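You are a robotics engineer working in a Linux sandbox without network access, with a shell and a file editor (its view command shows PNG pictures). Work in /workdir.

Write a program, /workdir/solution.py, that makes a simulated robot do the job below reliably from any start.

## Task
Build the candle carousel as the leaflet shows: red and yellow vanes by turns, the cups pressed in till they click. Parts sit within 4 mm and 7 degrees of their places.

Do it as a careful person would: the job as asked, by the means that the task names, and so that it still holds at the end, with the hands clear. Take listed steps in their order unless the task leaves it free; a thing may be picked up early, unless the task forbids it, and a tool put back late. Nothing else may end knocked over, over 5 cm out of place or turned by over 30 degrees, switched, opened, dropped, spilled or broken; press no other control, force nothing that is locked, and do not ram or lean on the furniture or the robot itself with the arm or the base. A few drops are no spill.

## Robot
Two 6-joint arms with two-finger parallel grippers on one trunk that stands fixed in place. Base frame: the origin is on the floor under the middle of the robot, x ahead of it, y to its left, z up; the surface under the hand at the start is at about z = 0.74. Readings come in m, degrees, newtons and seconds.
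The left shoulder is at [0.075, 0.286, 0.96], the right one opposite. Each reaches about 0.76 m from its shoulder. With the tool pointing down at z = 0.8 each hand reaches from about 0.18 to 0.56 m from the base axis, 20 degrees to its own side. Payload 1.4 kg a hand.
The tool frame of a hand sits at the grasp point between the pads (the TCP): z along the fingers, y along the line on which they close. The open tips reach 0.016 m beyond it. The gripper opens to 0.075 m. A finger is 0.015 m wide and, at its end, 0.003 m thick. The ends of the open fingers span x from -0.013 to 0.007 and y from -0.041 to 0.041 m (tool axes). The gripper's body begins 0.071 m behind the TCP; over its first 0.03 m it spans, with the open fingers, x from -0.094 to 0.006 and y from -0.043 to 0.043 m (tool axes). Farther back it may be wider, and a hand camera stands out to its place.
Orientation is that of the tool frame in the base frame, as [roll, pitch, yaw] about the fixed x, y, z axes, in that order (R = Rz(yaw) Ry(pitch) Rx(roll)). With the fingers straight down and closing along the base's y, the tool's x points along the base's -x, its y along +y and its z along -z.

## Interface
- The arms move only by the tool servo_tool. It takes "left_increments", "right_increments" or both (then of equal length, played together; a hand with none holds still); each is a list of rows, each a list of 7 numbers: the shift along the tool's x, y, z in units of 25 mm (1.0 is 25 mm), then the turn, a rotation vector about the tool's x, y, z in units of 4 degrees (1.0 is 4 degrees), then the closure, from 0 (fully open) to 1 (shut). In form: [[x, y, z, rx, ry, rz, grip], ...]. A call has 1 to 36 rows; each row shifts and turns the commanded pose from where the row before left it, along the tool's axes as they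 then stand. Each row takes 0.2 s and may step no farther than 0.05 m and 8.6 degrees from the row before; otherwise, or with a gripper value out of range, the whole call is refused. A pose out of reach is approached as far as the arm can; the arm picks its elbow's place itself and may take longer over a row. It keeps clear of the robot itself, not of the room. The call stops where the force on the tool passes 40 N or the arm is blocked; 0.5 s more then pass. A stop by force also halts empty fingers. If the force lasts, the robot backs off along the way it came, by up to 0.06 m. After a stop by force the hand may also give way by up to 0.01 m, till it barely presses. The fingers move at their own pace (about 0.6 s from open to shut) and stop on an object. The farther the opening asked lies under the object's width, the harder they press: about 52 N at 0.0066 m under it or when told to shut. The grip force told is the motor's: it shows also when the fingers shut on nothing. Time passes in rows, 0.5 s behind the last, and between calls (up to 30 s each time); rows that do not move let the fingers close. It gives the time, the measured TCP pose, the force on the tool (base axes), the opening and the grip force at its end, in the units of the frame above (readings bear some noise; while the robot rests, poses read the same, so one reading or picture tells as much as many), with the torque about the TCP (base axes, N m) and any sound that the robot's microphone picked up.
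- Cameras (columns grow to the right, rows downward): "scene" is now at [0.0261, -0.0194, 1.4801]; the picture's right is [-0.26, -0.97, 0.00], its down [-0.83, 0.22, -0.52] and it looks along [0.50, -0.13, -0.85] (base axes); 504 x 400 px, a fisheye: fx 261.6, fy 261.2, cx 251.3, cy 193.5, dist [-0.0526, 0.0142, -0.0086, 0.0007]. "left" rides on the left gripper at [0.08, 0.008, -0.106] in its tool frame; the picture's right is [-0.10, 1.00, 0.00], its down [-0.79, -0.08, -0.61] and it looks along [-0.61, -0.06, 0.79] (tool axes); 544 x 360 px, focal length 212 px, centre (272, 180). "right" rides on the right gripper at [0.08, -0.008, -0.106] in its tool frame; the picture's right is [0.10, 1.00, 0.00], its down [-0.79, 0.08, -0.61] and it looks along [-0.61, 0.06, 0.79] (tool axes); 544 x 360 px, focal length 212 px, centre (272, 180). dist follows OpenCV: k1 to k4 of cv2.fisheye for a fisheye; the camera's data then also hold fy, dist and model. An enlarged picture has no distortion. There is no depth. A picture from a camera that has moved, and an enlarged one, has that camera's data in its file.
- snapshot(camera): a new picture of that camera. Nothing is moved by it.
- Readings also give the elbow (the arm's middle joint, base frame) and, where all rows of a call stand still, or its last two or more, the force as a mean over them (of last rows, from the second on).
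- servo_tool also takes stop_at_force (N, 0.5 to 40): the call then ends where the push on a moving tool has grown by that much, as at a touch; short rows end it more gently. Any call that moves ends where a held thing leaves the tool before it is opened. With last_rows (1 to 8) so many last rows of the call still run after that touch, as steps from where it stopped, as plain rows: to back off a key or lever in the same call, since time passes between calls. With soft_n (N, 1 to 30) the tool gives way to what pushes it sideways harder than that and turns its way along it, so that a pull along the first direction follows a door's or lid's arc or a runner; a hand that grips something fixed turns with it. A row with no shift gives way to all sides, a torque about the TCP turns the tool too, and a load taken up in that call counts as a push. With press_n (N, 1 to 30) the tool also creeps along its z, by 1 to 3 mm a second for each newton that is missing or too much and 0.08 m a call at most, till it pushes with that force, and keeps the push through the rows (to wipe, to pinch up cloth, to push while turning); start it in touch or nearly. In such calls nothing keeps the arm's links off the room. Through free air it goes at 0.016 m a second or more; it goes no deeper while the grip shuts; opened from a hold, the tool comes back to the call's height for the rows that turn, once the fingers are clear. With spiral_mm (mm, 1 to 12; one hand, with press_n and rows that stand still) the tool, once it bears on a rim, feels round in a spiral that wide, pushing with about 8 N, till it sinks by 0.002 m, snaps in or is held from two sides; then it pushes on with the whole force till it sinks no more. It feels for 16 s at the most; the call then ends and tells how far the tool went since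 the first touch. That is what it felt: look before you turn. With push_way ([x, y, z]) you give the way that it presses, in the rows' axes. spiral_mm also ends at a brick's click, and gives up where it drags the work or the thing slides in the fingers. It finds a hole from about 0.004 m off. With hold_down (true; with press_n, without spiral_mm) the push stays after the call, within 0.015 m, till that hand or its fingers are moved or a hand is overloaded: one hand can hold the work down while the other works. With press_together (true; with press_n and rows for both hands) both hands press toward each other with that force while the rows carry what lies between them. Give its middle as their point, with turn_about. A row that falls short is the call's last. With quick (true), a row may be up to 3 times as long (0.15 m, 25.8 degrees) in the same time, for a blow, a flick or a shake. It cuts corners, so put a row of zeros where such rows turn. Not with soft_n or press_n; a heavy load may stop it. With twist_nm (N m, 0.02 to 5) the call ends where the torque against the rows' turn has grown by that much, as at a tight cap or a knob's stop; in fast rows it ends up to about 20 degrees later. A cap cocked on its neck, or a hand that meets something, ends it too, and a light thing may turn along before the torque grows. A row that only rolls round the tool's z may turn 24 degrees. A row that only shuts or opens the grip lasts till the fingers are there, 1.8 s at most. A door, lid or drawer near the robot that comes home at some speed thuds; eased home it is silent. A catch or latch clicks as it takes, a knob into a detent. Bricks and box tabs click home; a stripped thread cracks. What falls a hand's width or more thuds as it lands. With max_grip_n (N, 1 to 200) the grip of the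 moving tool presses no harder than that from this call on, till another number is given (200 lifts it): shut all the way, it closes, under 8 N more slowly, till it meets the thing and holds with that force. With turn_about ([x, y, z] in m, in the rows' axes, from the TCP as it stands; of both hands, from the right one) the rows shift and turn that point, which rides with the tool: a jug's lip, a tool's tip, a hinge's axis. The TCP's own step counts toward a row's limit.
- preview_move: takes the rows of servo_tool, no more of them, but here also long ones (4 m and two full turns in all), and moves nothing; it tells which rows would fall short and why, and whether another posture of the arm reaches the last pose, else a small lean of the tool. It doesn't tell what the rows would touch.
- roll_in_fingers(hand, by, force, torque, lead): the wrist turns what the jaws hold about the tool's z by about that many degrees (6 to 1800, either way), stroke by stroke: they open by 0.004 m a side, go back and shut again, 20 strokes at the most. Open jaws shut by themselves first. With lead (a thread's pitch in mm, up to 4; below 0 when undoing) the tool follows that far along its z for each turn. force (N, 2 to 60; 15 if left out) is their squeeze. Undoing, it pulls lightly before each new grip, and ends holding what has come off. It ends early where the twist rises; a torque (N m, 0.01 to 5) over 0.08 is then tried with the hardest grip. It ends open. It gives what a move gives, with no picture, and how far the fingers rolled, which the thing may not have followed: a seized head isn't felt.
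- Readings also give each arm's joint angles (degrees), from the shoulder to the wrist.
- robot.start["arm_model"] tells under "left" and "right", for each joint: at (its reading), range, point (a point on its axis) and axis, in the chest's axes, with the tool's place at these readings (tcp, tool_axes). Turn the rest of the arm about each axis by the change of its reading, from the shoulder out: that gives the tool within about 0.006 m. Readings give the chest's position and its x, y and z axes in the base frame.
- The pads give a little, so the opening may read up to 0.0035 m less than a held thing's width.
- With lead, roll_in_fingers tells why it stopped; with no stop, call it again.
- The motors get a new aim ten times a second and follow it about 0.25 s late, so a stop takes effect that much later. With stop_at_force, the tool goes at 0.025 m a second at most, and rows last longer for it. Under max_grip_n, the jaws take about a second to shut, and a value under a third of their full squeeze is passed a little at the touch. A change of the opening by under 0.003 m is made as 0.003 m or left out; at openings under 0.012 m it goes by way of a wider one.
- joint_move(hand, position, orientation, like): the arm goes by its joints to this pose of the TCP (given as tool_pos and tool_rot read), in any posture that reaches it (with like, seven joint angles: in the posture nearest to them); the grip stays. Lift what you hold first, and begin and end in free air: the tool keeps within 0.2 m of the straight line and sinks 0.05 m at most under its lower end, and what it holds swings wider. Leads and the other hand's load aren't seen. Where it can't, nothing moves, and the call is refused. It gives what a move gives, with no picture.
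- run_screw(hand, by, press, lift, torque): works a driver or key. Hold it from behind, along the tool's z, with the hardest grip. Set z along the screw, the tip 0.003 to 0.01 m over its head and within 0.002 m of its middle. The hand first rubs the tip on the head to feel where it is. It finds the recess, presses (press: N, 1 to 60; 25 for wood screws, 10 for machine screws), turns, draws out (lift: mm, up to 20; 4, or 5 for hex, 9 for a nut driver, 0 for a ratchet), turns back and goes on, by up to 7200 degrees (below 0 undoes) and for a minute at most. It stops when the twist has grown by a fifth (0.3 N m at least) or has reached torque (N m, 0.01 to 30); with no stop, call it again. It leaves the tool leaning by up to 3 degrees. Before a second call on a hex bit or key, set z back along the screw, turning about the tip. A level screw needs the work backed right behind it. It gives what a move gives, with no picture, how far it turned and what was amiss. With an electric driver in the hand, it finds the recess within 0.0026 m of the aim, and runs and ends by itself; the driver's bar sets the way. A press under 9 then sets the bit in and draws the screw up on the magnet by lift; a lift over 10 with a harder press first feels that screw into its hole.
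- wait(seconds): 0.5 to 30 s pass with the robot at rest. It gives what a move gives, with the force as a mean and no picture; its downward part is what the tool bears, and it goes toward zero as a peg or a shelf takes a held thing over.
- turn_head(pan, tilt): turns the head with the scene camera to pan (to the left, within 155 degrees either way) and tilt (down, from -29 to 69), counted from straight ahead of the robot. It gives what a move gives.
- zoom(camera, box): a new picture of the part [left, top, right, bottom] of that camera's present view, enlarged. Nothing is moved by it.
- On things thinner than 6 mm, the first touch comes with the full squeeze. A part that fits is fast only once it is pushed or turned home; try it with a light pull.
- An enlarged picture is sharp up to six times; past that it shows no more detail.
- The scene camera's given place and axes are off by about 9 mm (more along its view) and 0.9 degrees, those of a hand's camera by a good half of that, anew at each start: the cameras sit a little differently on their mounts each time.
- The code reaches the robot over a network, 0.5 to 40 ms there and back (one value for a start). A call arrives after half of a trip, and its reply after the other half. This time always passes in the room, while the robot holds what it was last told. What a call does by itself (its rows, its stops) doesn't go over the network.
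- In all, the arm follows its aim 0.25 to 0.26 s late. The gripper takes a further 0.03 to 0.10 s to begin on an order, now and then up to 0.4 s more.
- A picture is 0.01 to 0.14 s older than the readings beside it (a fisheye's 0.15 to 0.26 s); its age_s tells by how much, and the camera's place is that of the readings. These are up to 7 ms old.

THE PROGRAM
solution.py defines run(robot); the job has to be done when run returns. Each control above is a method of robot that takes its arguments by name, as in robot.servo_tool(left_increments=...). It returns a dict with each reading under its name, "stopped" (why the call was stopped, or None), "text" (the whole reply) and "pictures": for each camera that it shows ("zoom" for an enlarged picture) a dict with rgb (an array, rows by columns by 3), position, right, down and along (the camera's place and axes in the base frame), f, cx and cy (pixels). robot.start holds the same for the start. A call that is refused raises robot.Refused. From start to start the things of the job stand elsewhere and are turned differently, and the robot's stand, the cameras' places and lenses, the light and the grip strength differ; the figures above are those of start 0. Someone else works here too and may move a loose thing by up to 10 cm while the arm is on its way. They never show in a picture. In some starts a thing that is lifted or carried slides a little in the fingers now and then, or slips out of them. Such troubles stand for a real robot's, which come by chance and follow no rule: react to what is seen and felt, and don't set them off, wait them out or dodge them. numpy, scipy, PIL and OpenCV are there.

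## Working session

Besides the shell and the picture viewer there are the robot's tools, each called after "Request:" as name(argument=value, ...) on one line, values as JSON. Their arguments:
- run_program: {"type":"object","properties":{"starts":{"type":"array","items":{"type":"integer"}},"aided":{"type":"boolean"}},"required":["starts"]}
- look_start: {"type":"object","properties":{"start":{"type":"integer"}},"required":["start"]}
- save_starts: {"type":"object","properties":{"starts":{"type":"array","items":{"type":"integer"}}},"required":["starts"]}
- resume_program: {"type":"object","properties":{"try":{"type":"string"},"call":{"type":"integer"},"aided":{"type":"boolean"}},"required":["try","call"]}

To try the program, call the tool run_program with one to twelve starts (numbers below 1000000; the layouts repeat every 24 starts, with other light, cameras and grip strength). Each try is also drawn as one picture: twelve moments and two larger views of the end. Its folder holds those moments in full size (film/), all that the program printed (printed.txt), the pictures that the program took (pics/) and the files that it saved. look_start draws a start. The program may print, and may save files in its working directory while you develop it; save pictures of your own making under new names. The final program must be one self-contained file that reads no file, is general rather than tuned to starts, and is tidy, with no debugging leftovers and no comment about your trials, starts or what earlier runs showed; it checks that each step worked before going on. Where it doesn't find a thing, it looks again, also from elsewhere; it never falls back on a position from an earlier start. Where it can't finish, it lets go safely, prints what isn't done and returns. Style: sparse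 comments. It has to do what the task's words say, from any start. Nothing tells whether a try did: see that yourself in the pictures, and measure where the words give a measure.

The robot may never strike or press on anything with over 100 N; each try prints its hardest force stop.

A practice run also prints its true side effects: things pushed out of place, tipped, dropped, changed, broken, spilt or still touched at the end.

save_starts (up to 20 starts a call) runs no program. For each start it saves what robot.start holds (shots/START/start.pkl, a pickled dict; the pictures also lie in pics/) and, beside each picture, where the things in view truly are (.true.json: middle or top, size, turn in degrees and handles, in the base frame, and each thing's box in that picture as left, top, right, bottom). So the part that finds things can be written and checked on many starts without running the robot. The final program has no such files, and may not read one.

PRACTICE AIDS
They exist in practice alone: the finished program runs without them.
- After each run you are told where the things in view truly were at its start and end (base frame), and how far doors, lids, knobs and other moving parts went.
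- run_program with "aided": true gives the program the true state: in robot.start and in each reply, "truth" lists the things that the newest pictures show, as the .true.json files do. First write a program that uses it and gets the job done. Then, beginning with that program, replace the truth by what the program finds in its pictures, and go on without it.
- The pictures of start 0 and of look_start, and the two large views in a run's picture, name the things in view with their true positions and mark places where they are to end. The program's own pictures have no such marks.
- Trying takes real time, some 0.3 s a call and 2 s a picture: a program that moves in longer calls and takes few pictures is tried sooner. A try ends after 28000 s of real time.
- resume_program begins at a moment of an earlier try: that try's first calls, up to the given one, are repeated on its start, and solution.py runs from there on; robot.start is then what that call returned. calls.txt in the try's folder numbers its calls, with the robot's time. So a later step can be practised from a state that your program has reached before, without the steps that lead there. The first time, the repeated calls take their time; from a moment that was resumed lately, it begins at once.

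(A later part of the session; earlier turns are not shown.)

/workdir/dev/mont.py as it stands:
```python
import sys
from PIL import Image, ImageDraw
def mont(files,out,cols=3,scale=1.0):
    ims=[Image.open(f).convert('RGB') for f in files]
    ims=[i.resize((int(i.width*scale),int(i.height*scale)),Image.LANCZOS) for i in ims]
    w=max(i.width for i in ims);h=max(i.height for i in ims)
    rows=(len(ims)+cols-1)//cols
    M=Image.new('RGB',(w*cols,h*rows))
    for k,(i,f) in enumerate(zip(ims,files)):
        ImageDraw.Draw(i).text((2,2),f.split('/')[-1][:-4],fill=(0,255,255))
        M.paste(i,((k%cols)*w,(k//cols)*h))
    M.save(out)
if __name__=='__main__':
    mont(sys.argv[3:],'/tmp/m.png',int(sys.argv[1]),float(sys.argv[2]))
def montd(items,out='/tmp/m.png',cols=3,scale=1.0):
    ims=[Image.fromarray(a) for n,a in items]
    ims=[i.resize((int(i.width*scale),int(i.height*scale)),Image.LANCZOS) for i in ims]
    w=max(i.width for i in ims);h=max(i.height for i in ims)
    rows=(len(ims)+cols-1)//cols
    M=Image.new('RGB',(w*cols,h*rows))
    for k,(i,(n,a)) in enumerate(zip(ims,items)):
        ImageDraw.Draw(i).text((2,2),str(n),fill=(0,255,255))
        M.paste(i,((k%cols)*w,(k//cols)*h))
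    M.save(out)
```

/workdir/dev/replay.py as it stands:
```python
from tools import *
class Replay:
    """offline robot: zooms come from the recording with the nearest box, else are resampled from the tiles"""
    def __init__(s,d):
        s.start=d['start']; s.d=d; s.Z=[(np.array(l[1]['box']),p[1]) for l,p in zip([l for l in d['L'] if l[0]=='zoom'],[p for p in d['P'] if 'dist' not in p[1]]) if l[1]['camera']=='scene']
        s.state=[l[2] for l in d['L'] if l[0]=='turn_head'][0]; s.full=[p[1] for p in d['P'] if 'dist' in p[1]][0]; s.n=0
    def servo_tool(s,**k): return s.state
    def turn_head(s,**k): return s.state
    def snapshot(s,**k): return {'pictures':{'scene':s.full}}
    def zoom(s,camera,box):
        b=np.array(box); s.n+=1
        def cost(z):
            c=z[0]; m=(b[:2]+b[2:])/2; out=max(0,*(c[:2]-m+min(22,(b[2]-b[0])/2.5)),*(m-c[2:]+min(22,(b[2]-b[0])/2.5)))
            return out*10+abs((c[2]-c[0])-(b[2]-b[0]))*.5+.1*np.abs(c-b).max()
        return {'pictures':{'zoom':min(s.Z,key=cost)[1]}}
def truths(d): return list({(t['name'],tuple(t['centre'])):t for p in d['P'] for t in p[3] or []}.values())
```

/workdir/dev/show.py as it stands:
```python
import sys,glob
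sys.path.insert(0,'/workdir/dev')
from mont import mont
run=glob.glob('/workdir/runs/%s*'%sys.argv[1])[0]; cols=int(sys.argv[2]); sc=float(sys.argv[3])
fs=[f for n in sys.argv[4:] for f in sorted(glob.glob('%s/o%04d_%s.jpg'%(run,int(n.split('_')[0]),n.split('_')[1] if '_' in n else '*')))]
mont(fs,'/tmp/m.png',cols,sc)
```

View /tmp/m.png

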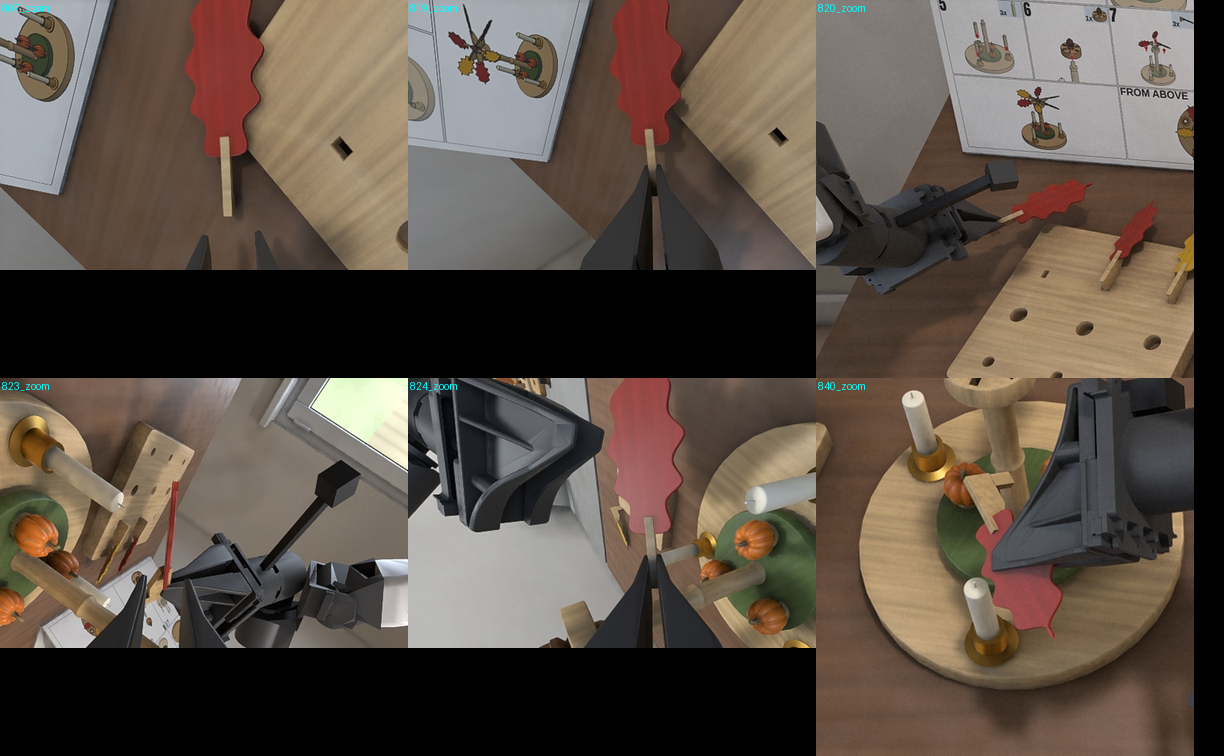

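```bash
cd /workdir; cat dev/skip.txt; cat dev/build.py; python3 dev/build.py dev/rec.py dev/x_main.py; sed -n 1,119p src/g_cell.py
```

```text
"""no arguments: the final build (no #D lines); else a dev build with these files appended"""
import sys,glob
s=''.join(open(f).read() for f in sorted(glob.glob('/workdir/src/*.py')))
if len(sys.argv)==1: s=''.join(l for l in s.splitlines(True) if not l.rstrip().endswith('#D'))
for f in sys.argv[1:]: s+='\n\n'+open(f).read()
compile(s,'solution.py','exec'); open('/workdir/solution.py','w').write(s); print(s.count('\n'),'lines')
3016 lines


# ---------------------------------------------------------------- the robot and its head

def box_around(centre, half):
    return np.asarray(centre) + np.array(list(itertools.product((-1, 1), repeat=3))) * half


class Head:
    def __init__(self, cell):
        self.cell, self.gains, self.load = cell, np.ones(3), None
        cell.call("turn_head", pan=0, tilt=56)
        self.view = lens_of(cell.robot.snapshot(camera="scene")["pictures"]["scene"])
        self.pose = camera_pose(self.view)

    def camera(self):
        return self.pose

    def picture(self, points):
        """An enlarged picture from the head that holds these points."""
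        P, view = apply(inv(self.pose), points), self.view
        off = np.hypot(P[:, 0], P[:, 1]) + 1e-9
        theta = np.arctan2(off, P[:, 2])
        bent = theta * (1 + sum(k * theta ** (2 * i + 2) for i, k in enumerate(view["dist"])))
        pixels = P[:, :2] * (bent / off)[:, None] * [view["f"], view["fy"]] + [view["cx"], view["cy"]]
        return Picture(self.cell.enlarge("scene", view, pixels), self.gains, camera_pose(view))


class Cell:
    def __init__(self, robot):
        self.robot, self.reply, self.things = robot, robot.start, []
        self.arms = [Arm(self, hand) for hand in HANDS]
        self.head = self.base = None
        self.clicks, self.strokes, self.misses = 0, 0, collections.Counter()
        self.random = np.random.default_rng(0)

    def call(self, control, **arguments):
        self.reply = getattr(self.robot, control)(**arguments)
        self.clicks += any(sound in self.reply["text"].partition("heard")[2] for sound in ("snap", "click"))
        for arm in self.arms:
            arm.read(self.reply)
        return self.reply

    def enlarge(self, camera, view, pixels):
        size = view["size"]
        lo, hi = np.clip(pixels.min(0), 0, size), np.clip(pixels.max(0), 0, size)
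        shape = np.ones(2) if camera == "scene" else size / size[0]
        half = shape * min(max(((hi - lo) / shape).max(), size[0] / 6), (size / shape).min()) / 2
        middle = np.clip((lo + hi) / 2, half, size - half)
        box = np.clip([middle - half, middle + half], 0, size).ravel().tolist()
        return self.robot.zoom(camera=camera, box=box)["pictures"]["zoom"]

    def other(self, arm):
        return self.arms[arm is self.arms[0]]

    def named(self, name, state=None):
        return [t for t in self.things if t.name.endswith(name) and state in (None, t.state)]

    def children(self, parent):
        return [t for t in self.things if t.parent is parent]

    def forget(self, thing):
        for child in self.children(thing):
            self.forget(child)
        self.things = [t for t in self.things if t is not thing]

    def settle(self, moved):
        """Brings holds, seats and all that rides on these things in line with their new poses."""
        for thing in moved:
            for arm in self.arms:
                if arm.load is thing:
                    arm.hold = inv(arm.pose()) @ thing.pose
            if thing.parent:
                thing.seat = inv(thing.parent.pose) @ thing.pose
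            for child in self.children(thing):
                if child not in moved:
                    child.pose = thing.pose @ child.seat
                    self.settle([child])

    @contextlib.contextmanager
    def supposing(self, thing, pose):
        """Has the thing stand elsewhere for a while, in thought."""
        before, thing.pose = thing.pose, pose
        self.settle([thing] if thing.state == "set" else [])
        try:
            yield
        finally:
            thing.pose = before
            self.settle([thing] if thing.state == "set" else [])

    def turned(self, degrees):
        turntable = self.named("turntable", "set")[0]
        return self.supposing(turntable, turntable.pose @ turn("z", degrees))

    def park(self, arm):
        """Takes the arm aside; a load stays low over the table."""
        goal = arm.rest
        if arm.load:
            places = [shift(x, y * arm.side, z) for z in np.arange(0.85, 1.1, 0.04)
                      for x, y in ((0.4, 0.4), (0.45, 0.34), (0.37, 0.32), (0.48, 0.42))]
            q = arm.model.joints_for(np.array(places) @ leaning(10 * arm.side, 30))
            q = q[arm.model.room(q) > 6]
            q[:, 5] = arm.q[5]
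            goal = q[np.argmax(np.minimum(arm.clearance(q, arm.opening, arm.carried(), mate=False), 0.03))]
        if arm.sweep(goal - arm.q) > 0.03:
            arm.travel(goal)

    def screens(self, eye, point, radius, but=(), more=()):
        """The things and arms that may hide something within `radius` of the point."""
        ray, reach = unit(point - eye), np.linalg.norm(point - eye)
        found = []
        for t in [*self.things, *more, *(s for arm in self.arms for s in arm.screens())]:
            if t.name == "arm":
                found.append(t)
            elif t not in but and t.name != "leaflet":
                to = t.middle() - eye
                if np.linalg.norm(to - ray * np.clip(to @ ray, 0, reach)) < radius + t.shape.radius:
                    found.append(t)
        return found
```

Request:
run_program(starts=[77,29], aided=true)

```text
start 77: the program ran to its end; ended at 1888 s after 1175 calls; force stops 0; side effects: none; picture: runs/044_start77/film.png
truly, at the start (base frame, m): carousel base middle [0.476, 0.101, 0.789], turned -100.0 degrees; carousel turntable middle [0.373, -0.263, 0.836], turned 179.0 degrees; peg pumpkin middle [0.43, -0.123, 0.765], turned -108.0 degrees; slim candle middle [0.504, 0.469, 0.787], turned -104.0 degrees; peg pumpkin middle [0.766, -0.205, 0.765], turned 143.0 degrees; slim candle middle [0.486, 0.396, 0.787], turned -104.0 degrees; peg pumpkin middle [0.466, -0.364, 0.765], turned 92.0 degrees; slim candle middle [0.468, 0.323, 0.787], turned -104.0 degrees; fan hub middle [0.352, -0.397, 0.764], turned 42.0 degrees; red leaf vane middle [0.624, 0.471, 0.757], turned -56.0 degrees; yellow leaf vane middle [0.572, 0.298, 0.767], turned -13.0 degrees; red leaf vane middle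 [0.59, 0.371, 0.767], turned -13.0 degrees; yellow leaf vane middle [0.697, 0.005, 0.748], turned 47.0 degrees; red leaf vane middle [0.619, -0.2, 0.766], turned 0.0 degrees; yellow leaf vane middle [0.681, -0.319, 0.747], turned 24.0 degrees; candle cup middle [0.4, 0.582, 0.757], turned 120.0 degrees
truly, at the end (base frame, m): carousel base middle [0.476, 0.101, 0.789], turned -100.0 degrees; carousel turntable middle [0.476, 0.102, 0.862], turned -137.0 degrees; peg pumpkin middle [0.488, 0.141, 0.793], turned -166.0 degrees; slim candle middle [0.537, 0.175, 0.808], turned -139.0 degrees; peg pumpkin middle [0.504, 0.071, 0.793], turned -152.0 degrees; slim candle middle [0.381, 0.117, 0.808], turned -157.0 degrees; peg pumpkin middle [0.436, 0.093, 0.793], turned 171.0 degrees; slim candle middle [0.51, 0.011, 0.808], turned -60.0 degrees; fan hub middle [0.476, 0.102, 0.965], turned -88.0 degrees; red leaf vane middle [0.414, 0.062, 0.963], turned -148.0 degrees; yellow leaf vane middle [0.539, 0.141, 0.963], turned 32.0 degrees; red leaf vane middle [0.542, 0.067, 0.963], turned -28.0 degrees; yellow leaf vane middle [0.411, 0.136, 0.963], turned 152.0 degrees; red leaf vane middle [0.473, 0.175, 0.963], turned 92.0 degrees; yellow leaf vane middle [0.479, 0.028, 0.963], turned -88.0 degrees; candle cup middle [0.509, 0.011, 0.766], turned -53.0 degrees
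the cup isn't where it was
the fingers missed the yellow vane
{'turntable': 1, 'pumpkin': 3, 'cup': 3, 'candle': 3, 'hub': 1, 'red vane': 3, 'yellow vane': 3} cpu 305

start 29: the program ran to its end; ended at 1991 s after 1182 calls; force stops 0; side effects: none; picture: runs/044_start29/film.png
truly, at the start (base frame, m): carousel base middle [0.476, 0.101, 0.789], turned -100.0 degrees; carousel turntable middle [0.373, -0.263, 0.836], turned 179.0 degrees; peg pumpkin middle [0.43, -0.123, 0.765], turned -108.0 degrees; slim candle middle [0.504, 0.469, 0.787], turned -104.0 degrees; peg pumpkin middle [0.766, -0.205, 0.765], turned 143.0 degrees; slim candle middle [0.486, 0.396, 0.787], turned -104.0 degrees; peg pumpkin middle [0.466, -0.364, 0.765], turned 92.0 degrees; slim candle middle [0.468, 0.323, 0.787], turned -104.0 degrees; fan hub middle [0.352, -0.397, 0.764], turned 42.0 degrees; red leaf vane middle [0.624, 0.471, 0.757], turned -56.0 degrees; yellow leaf vane middle [0.572, 0.298, 0.767], turned -13.0 degrees; red leaf vane middle [0.59, 0.371, 0.767], turned -13.0 degrees; yellow leaf vane middle [0.697, 0.005, 0.748], turned 47.0 degrees; red leaf vane middle [0.619, -0.2, 0.766], turned 0.0 degrees; yellow leaf vane middle [0.681, -0.319, 0.747], turned 24.0 degrees; candle cup middle [0.4, 0.582, 0.757], turned 120.0 degrees
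truly, at the end (base frame, m): carousel base middle [0.476, 0.101, 0.789], turned -100.0 degrees; carousel turntable middle [0.476, 0.101, 0.862], turned -158.0 degrees; peg pumpkin middle [0.501, 0.133, 0.793], turned -167.0 degrees; slim candle middle [0.537, 0.175, 0.808], turned -139.0 degrees; peg pumpkin middle [0.491, 0.063, 0.793], turned 165.0 degrees; slim candle middle [0.381, 0.117, 0.808], turned -160.0 degrees; peg pumpkin middle [0.435, 0.107, 0.793], turned 151.0 degrees; slim candle middle [0.51, 0.011, 0.808], turned -60.0 degrees; fan hub middle [0.476, 0.101, 0.965], turned -72.0 degrees; red leaf vane middle [0.548, 0.085, 0.963], turned -12.0 degrees; yellow leaf vane middle [0.526, 0.156, 0.963], turned 48.0 degrees; red leaf vane middle [0.426, 0.046, 0.963], turned -132.0 degrees; yellow leaf vane middle [0.404, 0.117, 0.963], turned 168.0 degrees; red leaf vane middle [0.453, 0.172, 0.963], turned 108.0 degrees; yellow leaf vane middle [0.499, 0.031, 0.963], turned -72.0 degrees; candle cup middle [0.381, 0.117, 0.766], turned -33.0 degrees
the yellow vane sticks in its board
{'turntable': 1, 'pumpkin': 3, 'cup': 3, 'candle': 3, 'hub': 1, 'red vane': 3, 'yellow vane': 3} cpu 355
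```

```bash
cd /workdir; cp dev/solution_043.py solution.py; for r in 044_start77 044_start29; do echo $r; grep -nE "closer red vane|ROUTE red vane|observe \['(hub', ')?red vane" runs/$r/log.txt | cut -c1-220; done
```

```text
044_start77
303:706 1056/1706 ROUTE red vane 1.00 loose right 0.73 [53.6 -2.4 28.6]  right 0.27 0 lean 62.33 61.37
304:708 1062/1712 closer red vane 0.72 [-5.9 -6.6 0.0 -2.8 0.1 -0.1]
310:720 1083/1738 observe ['red vane'] [0.69] 0 0 [0.63 0.77] [232.0 253.0] [-3.2 0.4 -0.5 -0.9 0.2 0.7] cam [-1.3 -0.5 -0.2 -0.3 0.2 0.0]
312:721 1084/1740 ROUTE red vane 0.20 held right 0.00 [56.6 -3.9 29.3]  right 0.20 0 lean 60.20 62.26
314:727 1094/1755 observe ['hub', 'red vane'] [0.80 0.75] 0 0 [0.84 0.73 0.81 0.82] [207.0 231.0 262.0 253.0] [-1.1 -1.2 0.3 0.2 0.2 -0.4] [0.45 0.20 -0.43 -0.09 -0.11 0.04] cam [-0.5 -0.5 -1.3 -0.1 0.0 -0.2]
317:730 1096/1758 observe ['hub', 'red vane'] [0.78 0.77] 0 0 [0.82 0.75 0.80 0.83] [196.0 226.0 260.0 262.0] [-0.21 -0.10 -0.06 0.06 0.10 0.03] [-0.10 0.13 -0.02 0.12 0.06 0.08] cam [-0.4 -0.6 -1.4 -0.1 0.1 -0.1]
325:743 1109/1781 observe ['hub', 'red vane'] [0.77 0.75] 0 0 [0.80 0.71 0.78 0.84] [219.0 170.0 232.0 218.0] [-1.8 -1.6 -0.5 0.4 1.4 -0.6] [-0.66 -0.59 0.76 -0.20 0.28 0.03] cam [-1.5 -1.4 -3.1 -0.4 0.3 -0.1]
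329:754 1128/1804 ROUTE red vane 2.41 loose left 0.66 [1.9 0.0 18.4] meet right 0.55 0 lean 33.84 61.80
330:756 1133/1809 closer red vane 0.79 [-0.8 2.7 3.2 2.3 -0.7 -1.7]
333:767 1145/1824 observe ['red vane'] [0.73] 0 0 [0.80 0.70] [240.0 204.0] [-3.0 -1.3 4.8 -0.2 -0.4 0.4] cam [-0.77 0.05 0.51 0.25 -0.02 0.07]
335:768 1146/1826 ROUTE red vane 1.79 held left 0.00 [2.8 -0.3 24.1] meet right 0.55 0 lean 34.44 61.80
336:772 1156/1839 observe ['red vane'] [0.68] 0 0 [0.63 0.75] [207.0 260.0] [-1.5 -2.6 1.4 -0.7 -1.3 -2.3] cam [-0.4 -1.0 2.2 -0.1 -0.2 -0.1]
339:786 1176/1868 observe ['red vane'] [0.50] 0 0 [0.64 0.44] [149.0 240.0] [-1.0 -1.6 -0.8 -0.7 0.1 -0.6] cam [1.3 -0.0 -2.6 -0.1 -0.1 -0.1]
341:787 1179/1871 ROUTE red vane 0.48 held right 0.00 [54.1 -1.6 28.1]  right 0.48 0 lean 54.22 61.11
343:794 1191/1894 observe ['hub', 'red vane'] [0.67 0.38] 0 0 [0.60 0.73 0.78 0.12] [233.0 139.0 252.0 161.0] [-3.4 -1.2 2.8 0.1 0.4 0.2] [1.9 -2.6 -1.3 -0.9 0.3 -1.7] cam [-1.9 0.9 0.7 -0.1 -0.1 -0.1]
346:798 1197/1904 observe ['hub', 'red vane'] [0.67 0.36] 0 0 [0.61 0.65 0.76 0.14] [190.0 143.0 257.0 165.0] [0.05 0.65 0.13 0.31 -0.13 0.23] [1.3 -2.5 -1.2 -0.6 0.6 -1.8] cam [-1.9 0.8 0.8 0.0 -0.3 -0.2]
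353:810 1211/1928 observe ['hub', 'red vane'] [0.66 0.44] 0 0 [0.52 0.67 0.71 0.25] [26.0 134.0 235.0 129.0] [-1.0 -0.2 -0.1 -0.4 -1.7 -0.8] [-2.3 2.6 2.4 1.0 -1.0 2.1] cam [-1.4 0.9 2.0 -0.0 -0.0 -0.3]
362:822 1239/1968 ROUTE red vane 2.82 loose left 1.14 [8.5 0.0 33.5]  left 1.69 100 lean 28.76 31.06
368:838 1279/2017 ROUTE red vane 2.32 loose left 1.14 [8.5 0.0 33.5]  left 1.18 0 lean 28.76 30.10
369:840 1283/2021 closer red vane 0.76 [-1.8 1.2 2.9 -0.1 -0.2 0.1]
376:853 1308/2056 observe ['red vane'] [0.66] 0 0 [0.63 0.75] [160.0 171.0] [-3.4 1.0 1.4 -0.1 -0.2 -0.0] cam [0.5 1.4 0.2 0.2 0.0 0.2]
378:854 1309/2058 ROUTE red vane 0.80 held left 0.00 [12.2 -0.3 32.1]  left 0.80 0 lean 29.62 29.89
380:860 1320/2076 observe ['hub', 'red vane'] [0.74 0.64] 0 0 [0.74 0.71 0.79 0.63] [204.0 148.0 257.0 187.0] [0.61 -0.87 -0.22 -0.42 0.18 -0.42] [1.1 -2.0 -1.2 -0.5 0.1 0.0] cam [-0.26 0.35 0.12 -0.11 -0.37 0.15]
383:867 1327/2086 observe ['hub', 'red vane'] [0.72 0.66] 0 0 [0.69 0.72 0.80 0.67] [213.0 125.0 234.0 187.0] [0.28 0.04 0.74 -0.32 -0.07 -0.45] [0.15 -0.33 0.04 0.03 0.16 0.07] cam [-0.29 0.50 0.85 -0.15 -0.46 0.16]
390:874 1333/2099 observe ['hub', 'red vane'] [0.67 0.70] 0 0 [0.65 0.78 0.75 0.74] [204.0 46.0 203.0 165.0] [-0.7 0.7 -0.3 1.3 -0.1 1.6] [-0.43 0.54 0.66 0.52 0.09 0.52] cam [-0.91 0.21 0.11 0.11 -0.20 0.10]
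394:885 1350/2128 ROUTE red vane 4.23 loose right 2.57 [15.1 0.0 35.4]  right 1.66 20 lean 77.56 40.11
399:901 1386/2172 ROUTE red vane 3.83 loose right 2.57 [15.1 0.0 35.4]  right 1.27 0 lean 77.56 40.13
400:903 1396/2179 closer red vane 0.71 [-2.1 -0.2 -2.0 -0.8 1.4 -0.1]
403:913 1408/2198 observe ['red vane'] [0.70] 5 0 [0.65 0.86] [222.0 135.0] [0.5 -4.2 1.6 -0.1 -1.0 -2.6] cam [1.6 -0.7 -2.6 -0.0 0.1 -0.0]
405:914 1410/2200 ROUTE red vane 1.32 held right 0.00 [13.4 -0.3 31.8]  right 1.32 0 lean 77.20 42.75
407:921 1427/2226 observe ['hub', 'red vane'] [0.68 0.69] 0 0 [0.44 0.70 0.75 0.73] [6.0 223.0 180.0 194.0] [-0.9 -2.2 1.6 0.1 0.5 -2.5] [-0.40 0.14 -0.14 0.37 0.42 -0.07] cam [-1.7 0.2 -0.5 -0.3 -0.4 -0.1]
410:925 1430/2233 observe ['hub', 'red vane'] [0.66 0.67] 0 0 [0.44 0.69 0.73 0.71] [12.0 223.0 176.0 189.0] [-0.56 0.52 0.35 0.15 0.37 0.01] [0.14 -0.06 0.08 -0.00 -0.08 -0.01] cam [-1.9 0.5 -0.4 -0.4 -0.4 -0.1]
419:938 1446/2269 observe ['hub', 'red vane'] [0.49 0.67] 0 0 [0.38 0.71 0.60 0.67] [78.0 220.0 153.0 143.0] [-2.7 0.8 -0.4 0.8 -0.4 -1.9] [-0.25 -0.16 0.51 0.36 -0.03 -0.11] cam [-2.5 0.8 -1.4 -0.4 -0.5 -0.4]
044_start29
272:624 927/1519 ROUTE red vane 0.98 loose right 0.71 [53.6 -2.4 28.6]  right 0.27 0 lean 62.10 61.35
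273:626 933/1529 closer red vane 0.55 [-7.2 -6.7 2.7 -2.6 -0.7 -2.0]
280:641 964/1563 observe ['red vane'] [0.65] 0 0 [0.57 0.76] [210.0 254.0] [0.5 0.1 -0.4 -0.5 0.9 2.2] cam [-1.4 -0.7 0.2 -0.4 0.1 0.0]
282:642 966/1564 ROUTE red vane 0.21 held right 0.00 [52.5 -4.9 29.8]  right 0.21 0 lean 60.18 62.26
284:647 976/1579 observe ['hub', 'red vane'] [0.80 0.75] 0 0 [0.83 0.74 0.82 0.82] [208.0 208.0 244.0 209.0] [-0.6 -0.8 1.5 0.1 -0.0 -0.2] [0.91 0.41 -0.56 -0.15 0.08 0.28] cam [1.8 1.3 0.3 -0.2 -0.1 0.0]
287:651 978/1584 observe ['hub', 'red vane'] [0.80 0.75] 0 0 [0.83 0.72 0.83 0.82] [219.0 207.0 242.0 221.0] [-0.29 -0.09 -0.03 -0.02 0.01 0.16] [-0.07 0.03 -0.03 -0.01 0.09 -0.11] cam [1.7 1.2 0.4 -0.2 0.0 0.0]
295:663 991/1607 observe ['hub', 'red vane'] [0.74 0.72] 0 0 [0.76 0.64 0.78 0.82] [224.0 147.0 229.0 214.0] [-0.8 -1.2 -0.8 0.4 1.8 -1.3] [-1.1 -0.3 0.9 0.1 0.5 0.2] cam [1.0 0.6 -1.4 -0.3 0.3 0.2]
299:674 1010/1633 ROUTE red vane 2.46 loose left 0.65 [1.9 -0.0 18.4] meet right 0.61 0 lean 33.81 64.83
300:676 1014/1638 closer red vane 0.75 [-1.0 0.8 4.8 1.7 -0.6 -1.8]
303:687 1028/1652 observe ['red vane'] [0.73] 0 0 [0.80 0.71] [230.0 197.0] [-2.1 0.1 2.0 -0.4 -0.7 0.2] cam [-0.70 -0.05 0.44 0.07 -0.16 0.16]
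305:688 1029/1654 ROUTE red vane 1.81 held left 0.00 [3.1 -0.3 20.9] meet right 0.61 0 lean 34.04 64.83
306:692 1039/1670 observe ['red vane'] [0.65] 0 0 [0.57 0.77] [202.0 231.0] [2.5 -1.7 -0.1 -0.9 -0.8 -0.9] cam [0.9 -1.2 0.8 -0.0 0.1 0.0]
309:708 1061/1701 observe ['red vane'] [0.50] 0 0 [0.64 0.47] [105.0 241.0] [0.3 -0.5 -1.5 -0.9 -0.0 -0.7] cam [0.5 0.6 -2.0 -0.1 0.0 -0.0]
311:709 1062/1703 ROUTE red vane 0.54 held right 0.00 [55.7 -2.3 28.3]  right 0.54 0 lean 64.29 63.84
313:715 1074/1727 observe ['hub', 'red vane'] [0.64 0.38] 0 0 [0.55 0.67 0.75 0.22] [187.0 123.0 249.0 175.0] [-1.6 -2.4 3.6 -0.1 0.4 0.1] [2.1 -1.1 -0.8 -0.3 0.1 -1.1] cam [0.55 0.16 0.37 -0.14 -0.27 0.07]
316:721 1084/1743 observe ['hub', 'red vane'] [0.65 0.41] 0 0 [0.54 0.71 0.73 0.22] [120.0 127.0 256.0 176.0] [-1.8 1.3 0.3 0.1 0.2 0.1] [-0.86 0.38 -0.04 -0.03 0.04 0.47] cam [-0.4 1.0 0.4 -0.1 -0.3 -0.1]
323:733 1099/1767 observe ['hub', 'red vane'] [0.65 0.45] 0 0 [0.49 0.72 0.76 0.25] [95.0 126.0 232.0 141.0] [-1.9 -0.5 -0.1 -0.0 -2.7 -1.3] [-1.7 0.5 1.2 0.4 -0.2 0.6] cam [-0.5 0.6 2.1 0.0 -0.1 -0.2]
332:745 1123/1799 ROUTE red vane 2.83 loose left 1.12 [8.5 0.0 33.5]  left 1.70 -100 lean 28.71 31.13
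338:762 1165/1853 ROUTE red vane 2.40 loose left 1.21 [6.9 -0.0 32.4]  left 1.19 0 lean 38.66 39.95
339:764 1170/1857 closer red vane 0.73 [-3.8 -1.4 3.0 -0.0 0.2 -0.1]
346:777 1195/1892 observe ['red vane'] [0.65] 0 0 [0.61 0.75] [181.0 172.0] [-2.0 0.8 -1.2 -0.2 -0.7 0.2] cam [0.6 1.3 0.3 0.0 -0.0 0.2]
348:778 1196/1893 ROUTE red vane 0.73 held left 0.00 [9.4 -0.2 33.6]  left 0.73 0 lean 38.41 39.25
350:785 1209/1911 observe ['hub', 'red vane'] [0.68 0.63] 0 0 [0.76 0.69 0.64 0.63] [220.0 151.0 187.0 237.0] [0.2 2.1 1.5 2.1 -1.1 2.0] [1.7 0.3 -0.7 -0.3 -0.2 0.3] cam [-0.3 2.4 1.4 0.2 -0.4 0.3]
353:790 1213/1917 observe ['hub', 'red vane'] [0.67 0.63] 0 0 [0.72 0.73 0.66 0.63] [214.0 100.0 179.0 237.0] [-0.6 -1.9 0.1 0.3 -0.3 -0.0] [0.03 -0.14 0.08 0.02 0.12 0.06] cam [-0.7 0.2 1.2 0.3 -0.4 0.3]
361:803 1227/1938 observe ['hub', 'red vane'] [0.57 0.60] 0 0 [0.56 0.75 0.65 0.62] [234.0 44.0 152.0 193.0] [-1.8 -0.0 -0.7 -2.7 1.3 -0.8] [-0.98 -0.13 0.51 -0.24 0.21 -0.26] cam [-1.8 1.1 0.4 0.2 -0.1 0.3]
365:814 1246/1968 ROUTE red vane 3.87 loose left 1.65 [2.1 0.0 13.2] meet right 0.93 140 lean 32.33 67.21
392:834 1296/2057 ROUTE red vane 4.44 loose left 2.57 [4.0 0.0 13.0] meet right 0.65 0 lean 10.55 79.90
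393:836 1331/2085 closer red vane 0.68 [-0.37 -0.89 -0.45 -0.67 -0.61 -0.46]
396:848 1346/2104 observe ['red vane'] [0.62] 0 0 [0.73 0.67] [72.0 19.0] [-0.3 1.6 1.4 -7.8 -0.7 -1.5] cam [0.08 -0.51 -0.06 -0.13 0.02 -0.04]
398:849 1347/2106 ROUTE red vane 1.84 held left 0.00 [3.7 0.1 14.9] meet right 0.63 0 lean 10.93 66.87
399:853 1355/2121 observe ['red vane'] [0.48] 0 0 [0.55 0.38] [196.0 58.0] [0.7 -0.6 1.0 -1.8 0.4 1.5] cam [0.3 -1.2 0.9 -0.2 -0.1 0.2]
402:865 1377/2150 observe ['red vane'] [0.63] 0 0 [0.61 0.68] [113.0 208.0] [-1.1 0.4 0.8 -0.4 -0.6 0.1] cam [1.6 1.0 -0.8 -0.2 0.0 0.2]
404:866 1378/2152 ROUTE red vane 0.57 held right 0.00 [55.2 -2.7 29.2]  right 0.57 0 lean 36.82 66.40
406:874 1394/2178 observe ['hub', 'red vane'] [0.64 0.66] 0 0 [0.57 0.73 0.77 0.65] [197.0 130.0 180.0 181.0] [-2.6 -1.1 2.7 -0.5 0.2 -0.9] [1.4 0.1 0.4 -0.1 -0.5 -0.2] cam [-0.8 1.7 1.0 -0.1 -0.5 -0.1]
409:882 1402/2191 observe ['hub', 'red vane'] [0.68 0.66] 0 0 [0.64 0.73 0.77 0.67] [145.0 127.0 176.0 181.0] [-0.42 -0.07 -0.33 0.38 -0.45 0.04] [-0.01 0.01 0.74 0.18 -0.27 0.02] cam [-0.5 1.7 0.5 -0.2 -0.3 -0.1]
417:891 1411/2211 observe ['hub', 'red vane'] [0.70 0.66] 0 0 [0.69 0.71 0.77 0.69] [43.0 119.0 150.0 146.0] [-2.2 -0.0 -0.2 0.8 -0.8 0.6] [-0.5 -2.2 -0.4 -0.2 0.2 -1.2] cam [-2.2 0.8 0.1 -0.2 -0.1 -0.1]
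```

```bash
cd /workdir; python3 dev/show.py 044_start77 3 0.8 756 786 794 | head; ls runs/044_start77/o0756* runs/044_start77/o0786* runs/044_start77/o0794*
```

```text
runs/044_start77/o0756_0.jpg
runs/044_start77/o0786_0.jpg
runs/044_start77/o0786_1.jpg
runs/044_start77/o0794_0.jpg
runs/044_start77/o0794_1.jpg
```

View /tmp/m.png

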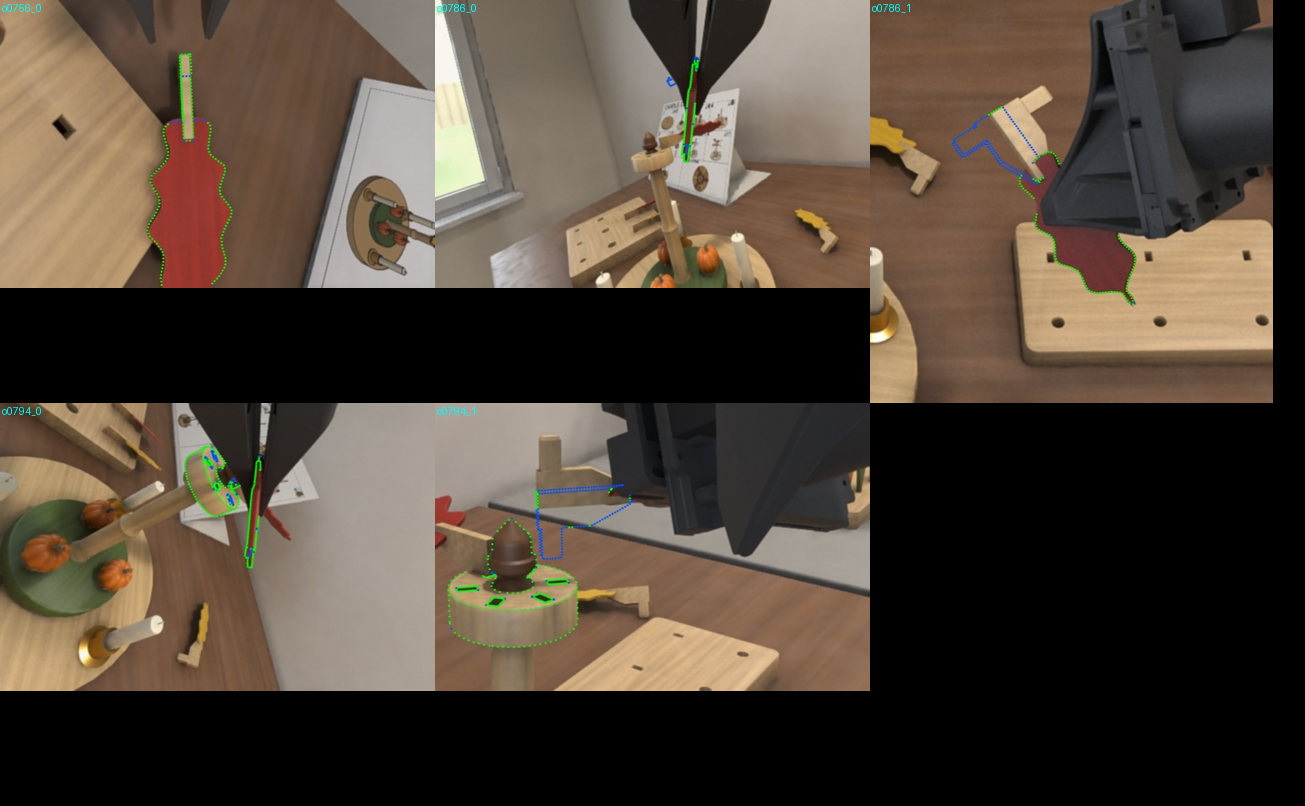

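```bash
cd /workdir; cat dev/world.py dev/ed.py; ls runs/044_start77/*.pkl | tr '\n' ' ' | sed 's#runs/044_start77/##g'; grep -n "red vane" runs/044_start77/log.txt | head -5 | cut -c1-200; sed -n 1,30p runs/044_start77/log.txt | cut -c1-200
```

```text
from replay import *
import time
load(globals(),'y')
def world(run):
    """offline cell with the survey done (cached)"""
    d=data(run); c=Cell(Replay(d)); review(c)
    for a in c.arms: a.q=np.array([62.0 * a.side, -12, 0, -20, 0, 0])
    return c
def sub(f,a,b,n=1):
    import glob
    f=glob.glob('/workdir/src/%s_*.py'%f)[0] if len(f)==1 else f
    s=open(f).read(); assert a in s,(f,a); open(f,'w').write(s.replace(a,b) if n==0 else s.replace(a,b,n))
def block(f,start,end,new):
    """replace from `start` up to (not including) `end`; end=None: to the file's end"""
    import glob
    f=glob.glob('/workdir/src/%s_*.py'%f)[0] if len(f)==1 else f
    s=open(f).read(); i=s.index(start); j=len(s) if end is None else s.index(end,i+1); open(f,'w').write(s[:i]+new+s[j:])
ck0096.pkl ck0111.pkl ck0148.pkl ck0163.pkl ck0198.pkl ck0214.pkl ck0274.pkl ck0293.pkl ck0312.pkl ck0346.pkl ck0349.pkl ck0358.pkl ck0374.pkl ck0407.pkl ck0421.pkl ck0450.pkl ck0463.pkl ck0481.pkl ck0515.pkl ck0532.pkl ck0566.pkl ck0580.pkl ck0610.pkl ck0624.pkl ck0656.pkl ck0669.pkl ck0706.pkl ck0721.pkl ck0754.pkl ck0768.pkl ck0787.pkl ck0822.pkl ck0838.pkl ck0854.pkl ck0885.pkl ck0901.pkl ck0914.pkl ck0949.pkl ck0965.pkl ck0995.pkl ck1010.pkl ck1027.pkl ck1057.pkl ck1077.pkl ck1096.pkl ck1125.pkl ck1143.pkl data.pkl k0098_closer.pkl k0110_observe.pkl k0121_observe.pkl k0125_observe.pkl k0137_observe.pkl k0150_closer.pkl k0162_observe.pkl k0170_observe.pkl k0174_observe.pkl k0187_observe.pkl k0200_closer.pkl k0213_observe.pkl k0221_observe.pkl k0226_observe.pkl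 k0243_observe.pkl k0256_observe.pkl k0263_observe.pkl k0295_closer.pkl k0311_observe.pkl k0320_observe.pkl k0327_observe.pkl k0335_observe.pkl k0348_closer.pkl k0351_closer.pkl k0360_closer.pkl k0373_observe.pkl k0380_observe.pkl k0384_observe.pkl k0409_closer.pkl k0420_observe.pkl k0427_observe.pkl k0431_observe.pkl k0452_closer.pkl k0462_observe.pkl k0467_observe.pkl k0480_observe.pkl k0492_observe.pkl k0496_observe.pkl k0517_closer.pkl k0531_observe.pkl k0540_observe.pkl k0545_observe.pkl k0555_observe.pkl k0568_closer.pkl k0579_observe.pkl k0586_observe.pkl k0590_observe.pkl k0599_observe.pkl k0612_closer.pkl k0623_observe.pkl k0630_observe.pkl k0633_observe.pkl k0645_observe.pkl k0658_closer.pkl k0668_observe.pkl k0676_observe.pkl k0684_observe.pkl k0695_observe.pkl k0708_closer.pkl k0720_observe.pkl k0727_observe.pkl k0730_observe.pkl k0743_observe.pkl k0756_closer.pkl k0767_observe.pkl k0772_observe.pkl k0786_observe.pkl k0794_observe.pkl k0798_observe.pkl k0810_observe.pkl k0840_closer.pkl k0853_observe.pkl k0860_observe.pkl k0867_observe.pkl k0874_observe.pkl k0903_closer.pkl k0913_observe.pkl k0921_observe.pkl k0925_observe.pkl k0938_observe.pkl k0951_closer.pkl k0964_observe.pkl k0971_observe.pkl k0977_observe.pkl k0984_observe.pkl k0997_closer.pkl k1009_observe.pkl k1014_observe.pkl k1026_observe.pkl k1033_observe.pkl k1038_observe.pkl k1045_observe.pkl k1059_closer.pkl k1083_closer.pkl k1095_observe.pkl k1100_observe.pkl k1118_observe.pkl k1129_observe.pkl k1142_observe.pkl k1149_observe.pkl k1153_observe.pkl k1165_observe.pkl 303:706 1056/1706 ROUTE red vane 1.00 loose right 0.73 [53.6 -2.4 28.6]  right 0.27 0 lean 62.33 61.37
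304:708 1062/1712 closer red vane 0.72 [-5.9 -6.6 0.0 -2.8 0.1 -0.1]
306:714 1071/1721 closed red vane 1.70 1.50
310:720 1083/1738 observe ['red vane'] [0.69] 0 0 [0.63 0.77] [232.0 253.0] [-3.2 0.4 -0.5 -0.9 0.2 0.7] cam [-1.3 -0.5 -0.2 -0.3 0.2 0.0]
312:721 1084/1740 ROUTE red vane 0.20 held right 0.00 [56.6 -3.9 29.3]  right 0.20 0 lean 60.20 62.26
7 7/12 flat 0.67 [462.6 91.9 737.1]
7 7/12 flat 0.82 [487.9 382.9 735.2]
7 7/12 flat 0.76 [530.5 -210.9 740.7]
7 7/13 scenery [0.66 0.82 0.75] [0.3 -1.5 -4.2 0.8 -0.6 -0.0]
43 59/102 doubtful base 1
43 59/103 carousel [0.80] [0.47 0.10] [170.8]
69 94/153 carousel [0.80] [0.47 0.10] [170.7]
95 128/204 carousel [0.80] [0.47 0.10] [170.7]
96 130/205 CHECKPOINT 96 
96 130/206 ROUTE turntable 1.34 loose right 0.67 [-0.3 1.5 121.3]  right 0.67 0 lean 50.08 50.00
98 135/212 closer turntable 0.76 [-1.2 -0.9 2.4 -0.8 -0.1 -0.3]
104 143/220 at grasp [-0.64 0.14 -0.42 -0.12 0.01 0.21]
105 144/221 closed turntable 18.20 20.40
110 148/231 observe ['turntable'] [0.71] 0 0 [0.69 0.80] [225.0 150.0] [-1.1 0.6 0.1 0.3 0.4 0.4] cam [-1.1 0.4 1.8 -0.1 -0.0 -0.1]
111 150/232 CHECKPOINT 111 
111 150/232 ROUTE turntable 0.23 held right 0.00 [-0.1 1.4 121.1]  right 0.23 0 lean 50.29 50.49
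117 161/251 over 0.37 0.30 85.11 0.26
121 166/260 observe ['base', 'turntable'] [0.85 0.68] 0 0 [0.00 0.67 0.91 0.72] [0.0 219.0 227.0 223.0] [1.5 -0.7 1.0 0.3 0.2 0.3] [-0.4 -0.8 1.0 0.1 0.0 0.0] cam [0.2 -0.8 1.4 0.1 0.0 -0.1]
121 166/260 misfit 2.15 85.56 0.51
123 169/265 over 0.50 1.38 78.14 0.45
125 169/266 observe ['base', 'turntable'] [0.84 0.69] 0 0 [0.00 0.68 0.91 0.75] [0.0 219.0 198.0 218.0] [0.04 -0.68 -0.08 0.26 0.27 0.37] [-0.36 -0.21 -0.11 -0.09 0.09 0.07] cam [0.3 -1.5 1.1 0.0 0.0 
125 169/266 misfit 2.68 78.09 0.84
126 171/268 over 0.84 0.56 73.23 0.39
127 172/269 enter 1.69 68.29 0.15 F [-0.20 0.40 -0.30]
131 178/283 down 4.33 9.23 1.10 F [-1.4 -0.9 0.9]
132 179/285 bear 3 4.11 7.73 1.10 F [1.5 1.3 -1.2]
133 180/286 bear 6 2.02 1.04 0.31 F [0.2 0.4 1.1]
134 182/288 bear 10 2.76 -1.70 0.28 F [1.2 2.4 5.4]
137 183/292 observe ['base', 'turntable'] [0.84 0.69] 0 0 [0.84 0.69 0.91 0.74] [158.0 220.0 203.0 262.0] [-0.1 0.6 -0.1 -0.6 -0.5 -1.1] [0.14 -0.30 0.13 -0.13 0.02 0.78] cam [0.4 -1.4 1.5 0.0 0.0 -0.
137 183/292 misfit 0.06 1.76 0.93
```

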